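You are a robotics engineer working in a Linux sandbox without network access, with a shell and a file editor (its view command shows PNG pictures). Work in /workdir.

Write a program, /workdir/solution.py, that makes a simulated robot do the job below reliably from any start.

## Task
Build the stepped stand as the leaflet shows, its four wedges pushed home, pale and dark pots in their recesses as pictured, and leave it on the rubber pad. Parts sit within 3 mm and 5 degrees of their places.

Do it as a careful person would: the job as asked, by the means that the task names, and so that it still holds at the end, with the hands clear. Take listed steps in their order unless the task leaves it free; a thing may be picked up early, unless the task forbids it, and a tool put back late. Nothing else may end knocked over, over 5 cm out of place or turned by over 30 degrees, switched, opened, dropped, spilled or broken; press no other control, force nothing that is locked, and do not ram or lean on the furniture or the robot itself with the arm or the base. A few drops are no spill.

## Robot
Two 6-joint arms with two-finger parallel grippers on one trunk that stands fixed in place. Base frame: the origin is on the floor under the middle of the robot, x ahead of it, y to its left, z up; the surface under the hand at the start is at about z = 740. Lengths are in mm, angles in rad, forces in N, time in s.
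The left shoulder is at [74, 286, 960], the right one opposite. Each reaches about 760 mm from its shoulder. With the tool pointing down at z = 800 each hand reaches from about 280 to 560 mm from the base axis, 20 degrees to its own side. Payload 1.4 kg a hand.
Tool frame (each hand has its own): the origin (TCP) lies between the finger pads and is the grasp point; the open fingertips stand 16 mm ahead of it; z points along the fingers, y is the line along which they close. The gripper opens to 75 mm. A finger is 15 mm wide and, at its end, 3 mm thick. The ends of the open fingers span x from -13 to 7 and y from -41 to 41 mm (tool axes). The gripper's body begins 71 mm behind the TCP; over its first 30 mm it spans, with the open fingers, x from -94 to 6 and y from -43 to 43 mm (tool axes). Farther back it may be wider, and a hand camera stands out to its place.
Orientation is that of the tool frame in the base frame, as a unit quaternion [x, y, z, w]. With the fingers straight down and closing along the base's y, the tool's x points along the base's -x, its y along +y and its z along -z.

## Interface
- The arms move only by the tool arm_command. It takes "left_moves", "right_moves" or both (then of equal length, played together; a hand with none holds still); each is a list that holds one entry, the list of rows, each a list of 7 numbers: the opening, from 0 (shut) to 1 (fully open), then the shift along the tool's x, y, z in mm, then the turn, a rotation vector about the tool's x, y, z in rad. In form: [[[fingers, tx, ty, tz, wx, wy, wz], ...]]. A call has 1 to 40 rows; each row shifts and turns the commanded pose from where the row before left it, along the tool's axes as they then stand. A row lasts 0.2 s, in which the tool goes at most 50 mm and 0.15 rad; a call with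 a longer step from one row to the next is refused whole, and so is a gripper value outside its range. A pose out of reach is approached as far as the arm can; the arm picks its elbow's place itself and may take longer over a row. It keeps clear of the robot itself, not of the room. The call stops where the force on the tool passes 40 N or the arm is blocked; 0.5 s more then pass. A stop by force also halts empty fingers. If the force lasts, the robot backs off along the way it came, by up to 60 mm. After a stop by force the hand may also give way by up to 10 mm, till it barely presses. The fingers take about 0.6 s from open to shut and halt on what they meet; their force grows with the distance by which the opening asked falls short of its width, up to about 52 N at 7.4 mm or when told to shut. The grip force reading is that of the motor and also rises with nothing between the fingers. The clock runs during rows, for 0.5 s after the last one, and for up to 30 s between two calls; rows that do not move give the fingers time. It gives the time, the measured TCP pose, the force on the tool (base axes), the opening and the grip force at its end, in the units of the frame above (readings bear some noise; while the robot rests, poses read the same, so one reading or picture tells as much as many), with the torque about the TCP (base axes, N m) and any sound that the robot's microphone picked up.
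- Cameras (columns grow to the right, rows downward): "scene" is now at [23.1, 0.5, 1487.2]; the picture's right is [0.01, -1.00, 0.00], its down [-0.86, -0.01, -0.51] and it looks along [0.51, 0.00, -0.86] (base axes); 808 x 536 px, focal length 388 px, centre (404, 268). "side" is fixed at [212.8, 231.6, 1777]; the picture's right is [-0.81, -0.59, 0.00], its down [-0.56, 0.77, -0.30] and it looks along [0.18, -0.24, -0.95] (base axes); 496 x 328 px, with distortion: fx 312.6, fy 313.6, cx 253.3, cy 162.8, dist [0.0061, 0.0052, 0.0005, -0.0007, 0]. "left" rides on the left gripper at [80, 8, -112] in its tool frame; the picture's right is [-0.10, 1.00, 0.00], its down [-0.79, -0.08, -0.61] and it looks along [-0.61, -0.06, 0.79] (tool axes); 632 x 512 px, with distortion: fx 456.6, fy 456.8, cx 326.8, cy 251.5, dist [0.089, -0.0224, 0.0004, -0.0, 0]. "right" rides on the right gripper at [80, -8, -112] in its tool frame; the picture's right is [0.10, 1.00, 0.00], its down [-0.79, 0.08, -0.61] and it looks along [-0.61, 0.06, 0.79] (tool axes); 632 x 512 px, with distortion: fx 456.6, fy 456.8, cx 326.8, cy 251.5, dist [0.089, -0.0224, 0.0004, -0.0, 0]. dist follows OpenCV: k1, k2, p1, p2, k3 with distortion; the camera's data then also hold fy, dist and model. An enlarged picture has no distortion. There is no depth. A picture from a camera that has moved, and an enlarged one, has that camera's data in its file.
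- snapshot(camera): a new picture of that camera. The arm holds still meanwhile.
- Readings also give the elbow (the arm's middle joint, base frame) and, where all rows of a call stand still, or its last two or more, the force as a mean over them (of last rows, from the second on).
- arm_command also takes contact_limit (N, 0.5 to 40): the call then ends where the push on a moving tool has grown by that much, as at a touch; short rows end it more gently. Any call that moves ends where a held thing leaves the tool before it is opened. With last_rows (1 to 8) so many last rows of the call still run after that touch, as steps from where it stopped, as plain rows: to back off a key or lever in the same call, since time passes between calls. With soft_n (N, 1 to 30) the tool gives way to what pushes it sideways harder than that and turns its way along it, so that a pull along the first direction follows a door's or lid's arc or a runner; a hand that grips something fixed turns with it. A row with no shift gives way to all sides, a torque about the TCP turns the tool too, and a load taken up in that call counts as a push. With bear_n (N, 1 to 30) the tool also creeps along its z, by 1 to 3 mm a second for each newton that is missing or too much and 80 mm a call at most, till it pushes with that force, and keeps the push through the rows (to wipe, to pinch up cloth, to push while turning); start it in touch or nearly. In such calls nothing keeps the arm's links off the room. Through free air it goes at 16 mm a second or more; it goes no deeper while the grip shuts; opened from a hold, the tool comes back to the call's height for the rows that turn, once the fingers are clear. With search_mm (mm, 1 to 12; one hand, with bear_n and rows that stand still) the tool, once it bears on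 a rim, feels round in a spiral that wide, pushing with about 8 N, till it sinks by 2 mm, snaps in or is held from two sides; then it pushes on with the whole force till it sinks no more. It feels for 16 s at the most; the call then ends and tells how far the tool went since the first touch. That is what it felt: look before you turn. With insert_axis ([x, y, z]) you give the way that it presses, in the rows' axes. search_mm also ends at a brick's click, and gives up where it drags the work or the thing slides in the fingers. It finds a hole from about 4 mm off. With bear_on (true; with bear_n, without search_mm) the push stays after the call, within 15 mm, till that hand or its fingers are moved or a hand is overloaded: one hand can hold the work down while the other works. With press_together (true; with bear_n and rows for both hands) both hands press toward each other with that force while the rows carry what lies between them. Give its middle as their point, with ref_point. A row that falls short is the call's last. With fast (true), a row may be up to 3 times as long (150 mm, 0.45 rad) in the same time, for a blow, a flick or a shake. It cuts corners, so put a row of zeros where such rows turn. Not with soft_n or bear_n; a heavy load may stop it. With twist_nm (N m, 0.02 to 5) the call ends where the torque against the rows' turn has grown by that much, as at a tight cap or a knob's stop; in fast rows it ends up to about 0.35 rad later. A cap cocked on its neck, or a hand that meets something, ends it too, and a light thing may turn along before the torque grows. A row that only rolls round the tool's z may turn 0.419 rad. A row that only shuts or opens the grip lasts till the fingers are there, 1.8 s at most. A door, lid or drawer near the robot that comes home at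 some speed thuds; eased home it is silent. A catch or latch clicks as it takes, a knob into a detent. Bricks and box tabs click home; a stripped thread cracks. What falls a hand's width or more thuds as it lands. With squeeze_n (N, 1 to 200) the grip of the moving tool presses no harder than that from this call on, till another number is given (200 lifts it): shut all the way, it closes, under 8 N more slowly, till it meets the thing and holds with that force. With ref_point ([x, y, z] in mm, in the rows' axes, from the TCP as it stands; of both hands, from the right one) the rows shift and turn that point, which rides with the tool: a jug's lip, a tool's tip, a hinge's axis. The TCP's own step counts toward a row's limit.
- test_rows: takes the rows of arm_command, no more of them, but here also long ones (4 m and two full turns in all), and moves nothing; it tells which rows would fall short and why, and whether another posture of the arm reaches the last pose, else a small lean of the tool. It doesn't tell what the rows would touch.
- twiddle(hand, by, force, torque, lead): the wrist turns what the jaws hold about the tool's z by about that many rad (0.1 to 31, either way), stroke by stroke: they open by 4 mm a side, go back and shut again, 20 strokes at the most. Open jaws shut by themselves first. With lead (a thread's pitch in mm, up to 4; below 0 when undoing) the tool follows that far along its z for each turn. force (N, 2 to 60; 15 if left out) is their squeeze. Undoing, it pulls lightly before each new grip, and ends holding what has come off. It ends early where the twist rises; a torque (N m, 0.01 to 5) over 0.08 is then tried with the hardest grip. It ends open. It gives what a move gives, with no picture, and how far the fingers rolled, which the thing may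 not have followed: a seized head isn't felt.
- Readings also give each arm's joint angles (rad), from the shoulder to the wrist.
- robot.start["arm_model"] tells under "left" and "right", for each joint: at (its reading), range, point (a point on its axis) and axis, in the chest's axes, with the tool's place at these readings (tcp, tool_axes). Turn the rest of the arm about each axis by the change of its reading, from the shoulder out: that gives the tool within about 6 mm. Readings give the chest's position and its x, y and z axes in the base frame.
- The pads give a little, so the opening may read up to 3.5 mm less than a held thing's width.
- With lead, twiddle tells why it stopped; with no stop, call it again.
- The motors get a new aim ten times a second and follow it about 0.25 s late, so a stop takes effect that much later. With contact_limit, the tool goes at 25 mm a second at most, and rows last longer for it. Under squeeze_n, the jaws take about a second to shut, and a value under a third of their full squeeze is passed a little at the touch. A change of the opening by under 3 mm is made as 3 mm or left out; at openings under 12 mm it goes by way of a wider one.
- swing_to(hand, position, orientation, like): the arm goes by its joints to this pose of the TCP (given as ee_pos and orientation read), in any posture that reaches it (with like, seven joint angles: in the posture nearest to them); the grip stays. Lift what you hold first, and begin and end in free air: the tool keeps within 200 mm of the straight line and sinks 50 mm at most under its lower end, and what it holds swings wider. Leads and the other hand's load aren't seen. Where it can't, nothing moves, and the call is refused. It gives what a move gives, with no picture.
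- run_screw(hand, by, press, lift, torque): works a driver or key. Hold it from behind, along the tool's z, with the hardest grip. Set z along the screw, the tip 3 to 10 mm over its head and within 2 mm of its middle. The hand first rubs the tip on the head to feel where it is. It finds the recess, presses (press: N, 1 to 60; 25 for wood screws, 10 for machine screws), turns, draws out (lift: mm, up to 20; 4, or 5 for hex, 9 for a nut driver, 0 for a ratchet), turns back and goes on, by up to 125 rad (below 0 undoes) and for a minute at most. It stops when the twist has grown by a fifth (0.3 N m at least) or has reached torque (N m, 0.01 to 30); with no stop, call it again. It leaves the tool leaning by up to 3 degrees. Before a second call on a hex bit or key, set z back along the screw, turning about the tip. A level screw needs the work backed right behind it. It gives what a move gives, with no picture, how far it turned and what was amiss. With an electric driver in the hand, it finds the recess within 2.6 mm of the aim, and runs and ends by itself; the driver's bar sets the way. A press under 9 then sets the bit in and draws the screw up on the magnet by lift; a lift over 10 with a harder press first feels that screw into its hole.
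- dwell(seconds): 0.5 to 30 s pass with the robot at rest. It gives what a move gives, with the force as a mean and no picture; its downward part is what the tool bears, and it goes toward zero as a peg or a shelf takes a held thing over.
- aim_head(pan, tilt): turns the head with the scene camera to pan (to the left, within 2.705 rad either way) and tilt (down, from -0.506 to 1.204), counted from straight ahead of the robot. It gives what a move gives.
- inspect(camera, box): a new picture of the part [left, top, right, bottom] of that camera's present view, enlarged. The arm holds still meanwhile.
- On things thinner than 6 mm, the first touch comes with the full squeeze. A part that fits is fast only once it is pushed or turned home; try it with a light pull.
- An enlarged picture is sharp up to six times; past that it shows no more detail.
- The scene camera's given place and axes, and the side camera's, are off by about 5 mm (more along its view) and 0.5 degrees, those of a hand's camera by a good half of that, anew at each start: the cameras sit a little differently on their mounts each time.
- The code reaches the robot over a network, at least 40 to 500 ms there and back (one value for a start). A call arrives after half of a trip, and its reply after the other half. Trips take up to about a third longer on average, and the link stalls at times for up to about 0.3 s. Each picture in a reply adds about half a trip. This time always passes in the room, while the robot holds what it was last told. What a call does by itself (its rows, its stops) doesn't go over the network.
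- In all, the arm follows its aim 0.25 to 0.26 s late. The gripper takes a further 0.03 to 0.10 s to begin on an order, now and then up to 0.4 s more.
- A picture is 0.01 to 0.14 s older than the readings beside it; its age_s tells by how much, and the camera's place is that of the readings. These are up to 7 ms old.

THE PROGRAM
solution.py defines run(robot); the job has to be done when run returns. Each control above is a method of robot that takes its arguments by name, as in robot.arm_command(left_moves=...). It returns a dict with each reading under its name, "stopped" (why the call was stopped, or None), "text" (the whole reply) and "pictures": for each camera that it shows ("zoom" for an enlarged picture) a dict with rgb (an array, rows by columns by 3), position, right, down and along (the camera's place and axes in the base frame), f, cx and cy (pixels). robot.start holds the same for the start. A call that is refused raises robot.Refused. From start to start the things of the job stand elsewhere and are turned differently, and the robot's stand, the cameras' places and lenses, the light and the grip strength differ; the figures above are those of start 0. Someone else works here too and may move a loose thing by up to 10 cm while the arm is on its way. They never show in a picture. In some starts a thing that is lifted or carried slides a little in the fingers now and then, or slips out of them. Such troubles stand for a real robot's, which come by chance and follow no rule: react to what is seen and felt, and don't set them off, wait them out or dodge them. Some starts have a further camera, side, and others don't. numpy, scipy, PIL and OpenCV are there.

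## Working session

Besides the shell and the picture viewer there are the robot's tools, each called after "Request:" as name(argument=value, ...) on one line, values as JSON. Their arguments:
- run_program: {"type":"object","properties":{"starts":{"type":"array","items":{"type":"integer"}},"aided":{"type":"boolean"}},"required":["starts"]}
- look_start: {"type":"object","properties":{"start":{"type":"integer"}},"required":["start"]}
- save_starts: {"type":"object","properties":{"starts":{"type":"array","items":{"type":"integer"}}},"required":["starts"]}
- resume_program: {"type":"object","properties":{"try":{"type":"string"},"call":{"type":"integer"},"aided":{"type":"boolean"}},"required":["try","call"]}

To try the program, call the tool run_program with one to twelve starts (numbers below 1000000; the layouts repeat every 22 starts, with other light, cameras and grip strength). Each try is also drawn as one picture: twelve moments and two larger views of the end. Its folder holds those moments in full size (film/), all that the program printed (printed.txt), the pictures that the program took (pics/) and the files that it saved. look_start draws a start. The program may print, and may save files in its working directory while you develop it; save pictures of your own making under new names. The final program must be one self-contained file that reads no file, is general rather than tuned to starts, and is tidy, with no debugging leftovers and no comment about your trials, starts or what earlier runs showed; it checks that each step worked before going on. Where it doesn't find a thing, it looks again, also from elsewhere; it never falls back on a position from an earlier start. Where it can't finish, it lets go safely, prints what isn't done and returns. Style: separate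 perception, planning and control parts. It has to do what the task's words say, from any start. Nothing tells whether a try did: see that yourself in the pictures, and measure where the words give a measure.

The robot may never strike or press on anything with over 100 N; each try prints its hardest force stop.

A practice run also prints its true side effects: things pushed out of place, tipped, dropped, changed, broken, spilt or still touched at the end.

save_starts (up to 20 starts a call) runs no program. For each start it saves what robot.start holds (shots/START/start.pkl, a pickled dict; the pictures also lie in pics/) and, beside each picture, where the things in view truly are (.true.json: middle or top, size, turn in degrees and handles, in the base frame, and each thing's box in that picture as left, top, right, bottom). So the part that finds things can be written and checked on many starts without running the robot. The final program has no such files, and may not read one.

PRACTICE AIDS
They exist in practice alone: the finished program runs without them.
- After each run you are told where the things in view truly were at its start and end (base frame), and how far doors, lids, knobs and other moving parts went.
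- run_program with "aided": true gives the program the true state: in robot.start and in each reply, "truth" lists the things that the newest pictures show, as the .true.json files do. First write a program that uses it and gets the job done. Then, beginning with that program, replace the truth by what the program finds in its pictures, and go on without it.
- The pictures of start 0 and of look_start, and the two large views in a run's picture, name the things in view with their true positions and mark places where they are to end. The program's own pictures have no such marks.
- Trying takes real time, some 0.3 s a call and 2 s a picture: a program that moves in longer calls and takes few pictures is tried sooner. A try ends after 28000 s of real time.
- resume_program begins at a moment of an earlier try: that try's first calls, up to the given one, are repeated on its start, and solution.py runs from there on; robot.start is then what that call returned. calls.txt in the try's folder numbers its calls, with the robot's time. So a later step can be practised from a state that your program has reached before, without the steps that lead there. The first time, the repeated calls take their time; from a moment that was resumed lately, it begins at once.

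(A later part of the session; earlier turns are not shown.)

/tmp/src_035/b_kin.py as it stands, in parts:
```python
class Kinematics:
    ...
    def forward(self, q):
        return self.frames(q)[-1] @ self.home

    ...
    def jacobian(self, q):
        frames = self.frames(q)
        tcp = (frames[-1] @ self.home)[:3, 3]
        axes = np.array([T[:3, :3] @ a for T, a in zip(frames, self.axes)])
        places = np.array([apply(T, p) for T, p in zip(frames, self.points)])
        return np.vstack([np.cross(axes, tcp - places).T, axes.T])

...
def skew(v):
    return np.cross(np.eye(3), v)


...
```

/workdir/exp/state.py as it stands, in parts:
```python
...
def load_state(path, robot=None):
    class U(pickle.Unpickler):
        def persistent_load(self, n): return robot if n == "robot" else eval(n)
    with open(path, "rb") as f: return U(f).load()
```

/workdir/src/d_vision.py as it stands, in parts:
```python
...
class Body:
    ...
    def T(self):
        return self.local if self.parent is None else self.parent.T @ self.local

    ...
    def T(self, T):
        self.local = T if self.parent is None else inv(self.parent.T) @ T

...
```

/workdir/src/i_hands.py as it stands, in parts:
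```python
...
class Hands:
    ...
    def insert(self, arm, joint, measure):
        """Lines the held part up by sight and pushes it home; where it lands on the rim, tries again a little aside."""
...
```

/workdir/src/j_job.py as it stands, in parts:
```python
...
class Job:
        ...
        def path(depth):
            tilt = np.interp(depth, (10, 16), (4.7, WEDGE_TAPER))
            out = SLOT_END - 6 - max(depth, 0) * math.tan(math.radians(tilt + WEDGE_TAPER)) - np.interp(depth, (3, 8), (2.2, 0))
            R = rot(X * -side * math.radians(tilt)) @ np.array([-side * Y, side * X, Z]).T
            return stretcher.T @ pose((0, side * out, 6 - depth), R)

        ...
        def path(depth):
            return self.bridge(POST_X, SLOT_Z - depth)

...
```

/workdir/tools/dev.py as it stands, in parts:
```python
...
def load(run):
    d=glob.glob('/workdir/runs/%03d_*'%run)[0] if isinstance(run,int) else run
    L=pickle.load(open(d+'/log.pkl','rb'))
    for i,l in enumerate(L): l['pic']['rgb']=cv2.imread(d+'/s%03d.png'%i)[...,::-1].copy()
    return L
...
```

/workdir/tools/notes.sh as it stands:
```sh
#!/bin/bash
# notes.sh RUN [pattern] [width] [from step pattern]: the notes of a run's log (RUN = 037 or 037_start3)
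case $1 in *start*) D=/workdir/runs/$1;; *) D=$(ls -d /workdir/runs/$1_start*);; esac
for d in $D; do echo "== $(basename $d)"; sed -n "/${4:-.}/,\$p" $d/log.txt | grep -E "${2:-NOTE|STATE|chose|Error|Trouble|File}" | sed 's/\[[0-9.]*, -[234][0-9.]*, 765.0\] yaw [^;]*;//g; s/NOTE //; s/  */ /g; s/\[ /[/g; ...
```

```bash
cd /workdir && cat tools/p4.py | head -30; grep "^\[.*END" runs/037_start4/log.txt | sed 's/  */ /g; s/\[ /[/g' | cut -d' ' -f4- | grep -E "pot|wedge|sign|leaf" | cut -c1-70; grep "END" runs/037_start0/log.txt | sed 's/  */ /g; s/\[ /[/g' | cut -d' ' -f4- | grep -E "sign|leaf"; tools/notes.sh 037_start13 "NOTE (line|drive|seated|wedge|left|find|LOST|shades)|STATE" 135 "STATE wedge" | sed 's/\[[0-9.]*, .*//' | head -64
```

```text
from dry import *
def why(job,arm,T,op,ignore=()):
    if arm.slack(T)<0.06:
        q=arm.posture(T)
        return 'far' if q is None else 'j%d'%np.minimum(q-arm.kin.limits[:,0],arm.kin.limits[:,1]-q).argmin()
    best=(5,'ok')
    names=['f','f','hand','up','fore','wrist']
    for b in job.world.things()+job.world.fences+[b for a in job.rig.arms if a is not arm for b in a.bodies()]:
        if b in ignore: continue
        for n,s in zip(names,arm.solids(T,op)):
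            c=Obstacles([b]).clearance([s],5)
            if c<best[0] and c<=0.5: best=(c,'%s-%s%.0f'%(n,b.name[:6],c))
    return best[1]
_choose=Hands.choose; last={}
def choose(self,arm,part,grasps,later=(),ignore=(),**k):
    r=_choose(self,arm,part,grasps,later,ignore,**k)
    if r is None and 'hold' not in last: last.update(a=(arm,part,part.T.copy(),grasps,later))
    return r
Hands.choose=choose
for n in ('shift','pass_on'):
    def wrapf(f):
        def g(self,arm,part,grasps,later,*a):
            last.update(a=(arm,part,part.T.copy(),grasps,later),hold=1); return f(self,arm,part,grasps,later,*a)
        return g
    setattr(Job,n,wrapf(getattr(Job,n)))
if __name__=='__main__':
  for a in sys.argv[1:]:
    job=dry(*map(int,a.split(':'))); arm,part,T,grasps,later=last['a']; part.T=T
    print(part.name,P6(T),'later',P6(later[-1]))
    from collections import Counter
leaflet [687.6 72.5 740. ] [-0. -0. 1.1]
sign holder [587.7 -0.8 740. ] [-0. -0. -0.2]
wedge holder [567.5 -311.1 740. ] [-0. -0. -0.1]
sign [587.6 -0.9 745. ] [-0. -0. -0.]
pot [493.1 -376.3 740. ] [0. -0. -39.9]
pot [578.7 -157.5 740. ] [-0. 0. -26.9]
pot [707.2 -238. 740. ] [-0. 0. -35.1]
pot [284. -316.5 740. ] [0. -0. -36.8]
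pot [373.8 -361.2 740. ] [0. 0. -14.8]
pot [470.8 -289.9 740. ] [0. -0. -22.2]
wedge [567. -294. 745.] [-0.4 0. -1.7]
wedge [566.9 -328.1 745. ] [-0.7 0. -1.7]
wedge [566.9 -362.1 745. ] [-0.7 0.1 -1.8]
wedge [446.4 -127.3 740. ] [-0. 0. 88.5]
leaflet [696.7 56.9 740. ] [-0. -0. -0.2]
sign holder [431.1 244.4 740. ] [0. -0. -0.1]
sign [657. 114.8 740. ] [0. -0. -0.2]
== 037_start13
[241 455s] STATE wedge -1 0 step 9
[260 495s] line [-0.7 -0.8 0. ] -1.40
[263 500s] line [0.5 0.5 0. ] -1.18
[266 505s] line [0.4 0.6 0. ] -1.62
[267 509s] drive 0.00 0.25 [0.2 0.5 -0. ] [-0.6 -0.3 3.7]
[268 511s] drive 3.00 0.88 [0.6 -1.2 -0. ] [-0.7 0.4 8.2]
[269 513s] drive 6.00 3.77 [0.2 -2.2 -0. ] [-0.8 -0.2 8.3]
[270 515s] drive 6.00 6.28 [0.1 -1.5 -0. ] [0. 0.3 8.3]
[271 517s] drive 6.00 8.85 [-0.2 -0.8 -0. ] [-0.7 1.5 9. ]
[272 519s] drive 6.00 11.58 [-0.1 -1.5 -0. ] [-0.7 1.4 8.5]
[273 521s] drive 6.00 14.26 [-0. -1.7 -0. ] [-1.7 0.8 8.4]
[274 523s] drive 6.00 17.10 [-0.4 -2. -0. ] [-0.6 0.3 8.8]
[275 525s] drive 6.00 18.32 [0.1 -2. -0. ] [-0.6 0.3 8.1]
[276 527s] drive 9.00 19.73 [-0.2 -2.7 -0. ] [0. 0.3 9.4]
[277 529s] drive 13 20.41 [-0.2 -3.2 -0. ] [0. -0.1 11.9]
[280 531s] driven 17.99 
[280 531s] seated [-0.3 -97.1 -12. ] [4.7 -4.8 90.6]
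[284 538s] wedge depth True 18.08 [-0. -97.6 -12.1] [4.4 -4.2 90.1] 
[285 544s] STATE wedge 1 0 step 10
[330 639s] line [-0.4 0. 0. ] -0.85
[331 644s] drive 0.00 0.29 [-1.6 -1.6 -0. ] [-1.4 2.5 3.6]
[332 646s] drive 3.00 1.49 [-1.2 1.2 -0. ] [-0.7 2.4 6.5]
[333 647s] drive 6.00 2.88 [-1.8 1.5 -0. ] [-1.2 0.8 10.1]
[334 649s] drive 9 5.61 [-3.2 1.9 -0. ] [-0.4 0.7 11.8]
[335 652s] drive 9 8.57 [-3.2 1.2 -0. ] [-0.6 -0.2 12.4]
[336 653s] drive 9 11.10 [-4.4 0.5 -0. ] [0.3 1.8 13.2]
[337 655s] drive 9 13.33 [-4.2 1.1 -0. ] [-0.8 2.2 13. ]
[338 657s] drive 9 14.40 [-4.6 0.6 -0. ] [-0.8 3. 13.5]
[339 659s] drive 13.50 16.67 [-6.5 2.1 -0. ] [-1.3 3.5 20. ]
[340 661s] drive 13.50 16.59 [-6.7 1.6 -0. ] [-1.1 3.2 20.8]
[341 664s] drive 20.25 22.77 [-12.7 6.3 -0. ] [-2.8 3.1 24.5]
[342 666s] drive 20.25 22.76 [-12.6 6.3 -0. ] [-2. 2.5 24.6]
[345 668s] driven 12.56 
[345 668s] seated [-0.2 97.1 -6.6] [-8.4 -6.8 -90.6]
[349 675s] wedge depth True 11.85 [-0.3 95.5 -5.8] [-6.3 -6.1 -90.8] 
[350 681s] STATE wedge -1 1 step 11
[389 760s] line [1.4 -2. 0. ] -1.09
[392 765s] line [1. -0.8 0. ] -1.25
[395 770s] line [0.9 1.4 0. ] -2.16
[398 775s] line [-0.1 0.2 0. ] -1.09
[399 779s] drive 0.00 0.47 [0. 0.2 -0. ] [-1.1 0. 2.7]
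[400 781s] drive 3.00 3.45 [-0.3 -2.5 -0. ] [-2.9 0.5 4.9]
[401 783s] drive 3.00 6.11 [-0.5 -2.5 -0. ] [0.7 -0.7 4.1]
[402 785s] drive 3.00 8.38 [-0.5 -2.1 -0. ] [0.1 0.9 5.1]
[403 787s] drive 3.00 11.04 [-0.3 -2.7 -0. ] [-0.2 0.1 5.2]
[404 789s] drive 3.00 14.91 [-0.6 -3. -0. ] [-0.7 0.2 4.6]
[405 791s] drive 3.00 18.07 [-1.2 -3. -0. ] [0. -0.6 4.1]
[406 793s] drive 3.00 18.35 [-0.9 -3.1 -0. ] [0.2 0.8 5.3]
[407 795s] drive 6.00 20.86 [-0.7 -4.3 -0. ] [-0.5 1.1 6.2]
[408 797s] drive 6.00 20.50 [-0.9 -4. -0. ] [-0.2 0.4 5.6]
[409 799s] drive 9.00 21.82 [-0.9 -5.4 -0. ] [0.6 0.9 8.1]
[410 801s] drive 13 22.82 [-1.8 -5.8 -0. ] [0.5 0.4 9.2]
[413 803s] driven 19.68 
[413 803s] seated [-0.3 -98.5 -13.7] [4.5 -4. 89.9]
[417 810s] wedge depth False 19.87 [-0.3 -99. -13.9] [4.5 -3.9 89.9] 
[418 817s] STATE wedge 1 1 step 12
[470 924s] line [-1.7 -0.1 0. ] -1.32
[473 928s] line [-0.9 -0.8 0. ] -1.31
[476 933s] line [-0.3 0.3 0. ] -1.37
[477 937s] drive 0.00 -0.57 [-0.8 -0.5 0. ] [-1.7 1.7 3.1]
[478 939s] drive 3.00 1.12 [-0.7 1.5 -0. ] [-1.4 1.5 7. ]
[479 941s] drive 6.00 3.94 [-1.6 3.4 -0. ] [-2.1 0.9 9.9]
[480 943s] drive 6.00 4.63 [-1.8 2.7 -0. ] [-1.4 1.1 8.9]
```

```bash
cd /workdir && cat > tools/flex.py <<'E'
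import sys,re; sys.path.insert(0,'/workdir/tools')
from replay import *
from scipy.optimize import nnls
rows=[];ys=[];tags=[]
for run in sys.argv[1:]:
    d='/workdir/runs/'+run; moves={m['n']:m for m in pickle.load(open(d+'/moves.pkl','rb'))}
    job=load_state(sorted(glob.glob(d+'/state_*.pkl'))[0]); inw=False; last=None
    for l in open(d+'/log.txt'):
        if 'STATE' in l: inw='wedge' in l and 'find' not in l; tag=run[4:]+' '+''.join(l.split()[4:6])
        if not inw: continue
        v=[float(x) for x in re.findall(r'-?\d+\.?\d*',l)]
        if 'NOTE drive ' in l:
            n=int(v[0]); m=moves[n]; arm=job.left if m['side']=='left' else job.right
            J=arm.kin.jacobian(m['q']); T=arm.kin.forward(m['q']); r=np.array([0,0,-40.])+T[:3,2]*11
            Jp=J[:3]-skew(r)@J[3:]; F=-np.array(m['F']); tau=Jp.T@F
            if v[3]>3 and -F[2]>5: rows.append(Jp[0]*tau); ys.append(v[4]); tags.append(tag+' x F%.0f'%-F[2])
            last=(-Jp[2]*tau,v[3],-F[2])
        if 'NOTE driven' in l and last and last[2]>5: rows+= [last[0]]*2; ys+=[last[1]-v[2]]*2; tags+=[tag+' z F%.0f'%last[2]]*2
A=np.array(rows); y=np.array(ys)
for name,G in (('each',np.eye(6)),('two',np.array([[1,1,1,0,0,0],[0,0,0,1,1,1.]]).T)):
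    c,r=nnls(A@G,y); print(name,'Nm/rad',1e-3/np.maximum(c,1e-9),'rms',r/len(y)**.5,'of',y.std())
p=A@G@c; seen=set()
for t,a,b in zip(tags,y,p):
    k=t.rsplit(' ',1)[0]
    if t==max((u for u in tags if u.startswith(k)),key=lambda u:int(u.split('F')[-1])) and k not in seen: seen.add(k); print(t,'%.1f %.1f'%(a,b),end=' | ')
E
python3 tools/flex.py 037_start0 037_start13; python3 tools/flex.py 037_start0 | head -2;  python3 tools/flex.py 037_start13 | head -2; echo; tools/notes.sh 037_start4 "chose|NOTE|> (pass|fetch|take|let|wedge)" 140 "STATE wedge" | head -20
```

```text
each Nm/rad [    192.5     964.5 1000000.       76.6     367.9 1000000. ] rms 1.5660215080143705 of 3.482833966398628
two Nm/rad [1270.4   92.7] rms 1.9164325497804204 of 3.482833966398628
start0 -10 x F13 -1.2 -3.0 | start0 -10 z F13 3.1 2.6 | start0 10 x F15 -1.2 -1.4 | start0 10 z F15 3.0 4.6 | start0 -11 x F13 -1.3 -2.4 | start0 -11 z F13 3.1 3.6 | start0 11 x F15 -0.4 -2.4 | start0 11 z F15 3.1 5.7 | start13 -10 x F12 -0.2 -1.3 | start13 -10 z F12 2.4 1.7 | start13 10 x F25 -12.6 -3.9 | start13 10 z F25 10.2 9.3 | start13 -11 x F9 -1.8 -1.9 | start13 -11 z F9 3.1 2.0 | start13 11 x F15 -4.9 -3.3 | start13 11 z F15 4.6 6.6 | each Nm/rad [    335.8     833.  1000000.      506.7     225.2 1000000. ] rms 0.6711671319269562 of 1.6849423637711676
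two Nm/rad [2067.8  165.8] rms 0.9084961054310109 of 1.6849423637711676
each Nm/rad [1000000.      933.3   19164.6      68.8 1000000.  1000000. ] rms 1.4798069110593985 of 4.4222051774840585
two Nm/rad [645.5 138.9] rms 2.0920241942916484 of 4.4222051774840585

== 037_start4
[262 409s] > wedge 
[262 409s] > wedge_joint 
[263 409s] > fetch right wedge 
[263 409s] chose (array([0., 0., 30.]), 'lean 56', 'merit -2.6') 0.1s
[263 409s] > take right wedge 
[270 424s] LOST wedge [567.9 -260.2 745. ] [-0.4 -0.4 -0.1] 
[273 430s] find wedge True [570.9 -261.6 740. ] [-0. 0. -1.2]
[273 430s] > wedge 
[273 430s] > wedge_joint 
[274 430s] > fetch right wedge 
[274 430s] chose (array([0., 0., 30.]), 'lean 56', 'merit -2.6') 0.1s
[274 430s] > take right wedge 
[280 444s] LOST wedge [570.1 -260.3 740. ] [-0.4 0.1 -0.4] 
[283 450s] find wedge True [446.4 -127.3 740. ] [-0. 0. 88.5]
[283 450s] > wedge 
[283 450s] > wedge_joint 
[284 450s] > fetch right wedge 
[284 450s] chose None 0.0s
[284 450s] > pass_on right wedge 
```

```bash
cd /workdir && wc -l src/*.py exp/*.py
```

```text
    73 src/a_geom.py
   145 src/b_kin.py
   212 src/c_shapes.py
   275 src/d_vision.py
    61 src/e_find.py
   181 src/f_eyes.py
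   146 src/g_plan.py
   174 src/h_arm.py
   219 src/i_hands.py
   575 src/j_job.py
   100 exp/debug.py
    22 exp/e1.py
    21 exp/e2.py
    30 exp/e3.py
    13 exp/e4.py
    18 exp/e5.py
    10 exp/e6.py
    17 exp/e7.py
    31 exp/e8.py
    46 exp/lib0.py
    13 exp/state.py
  2382 total
```

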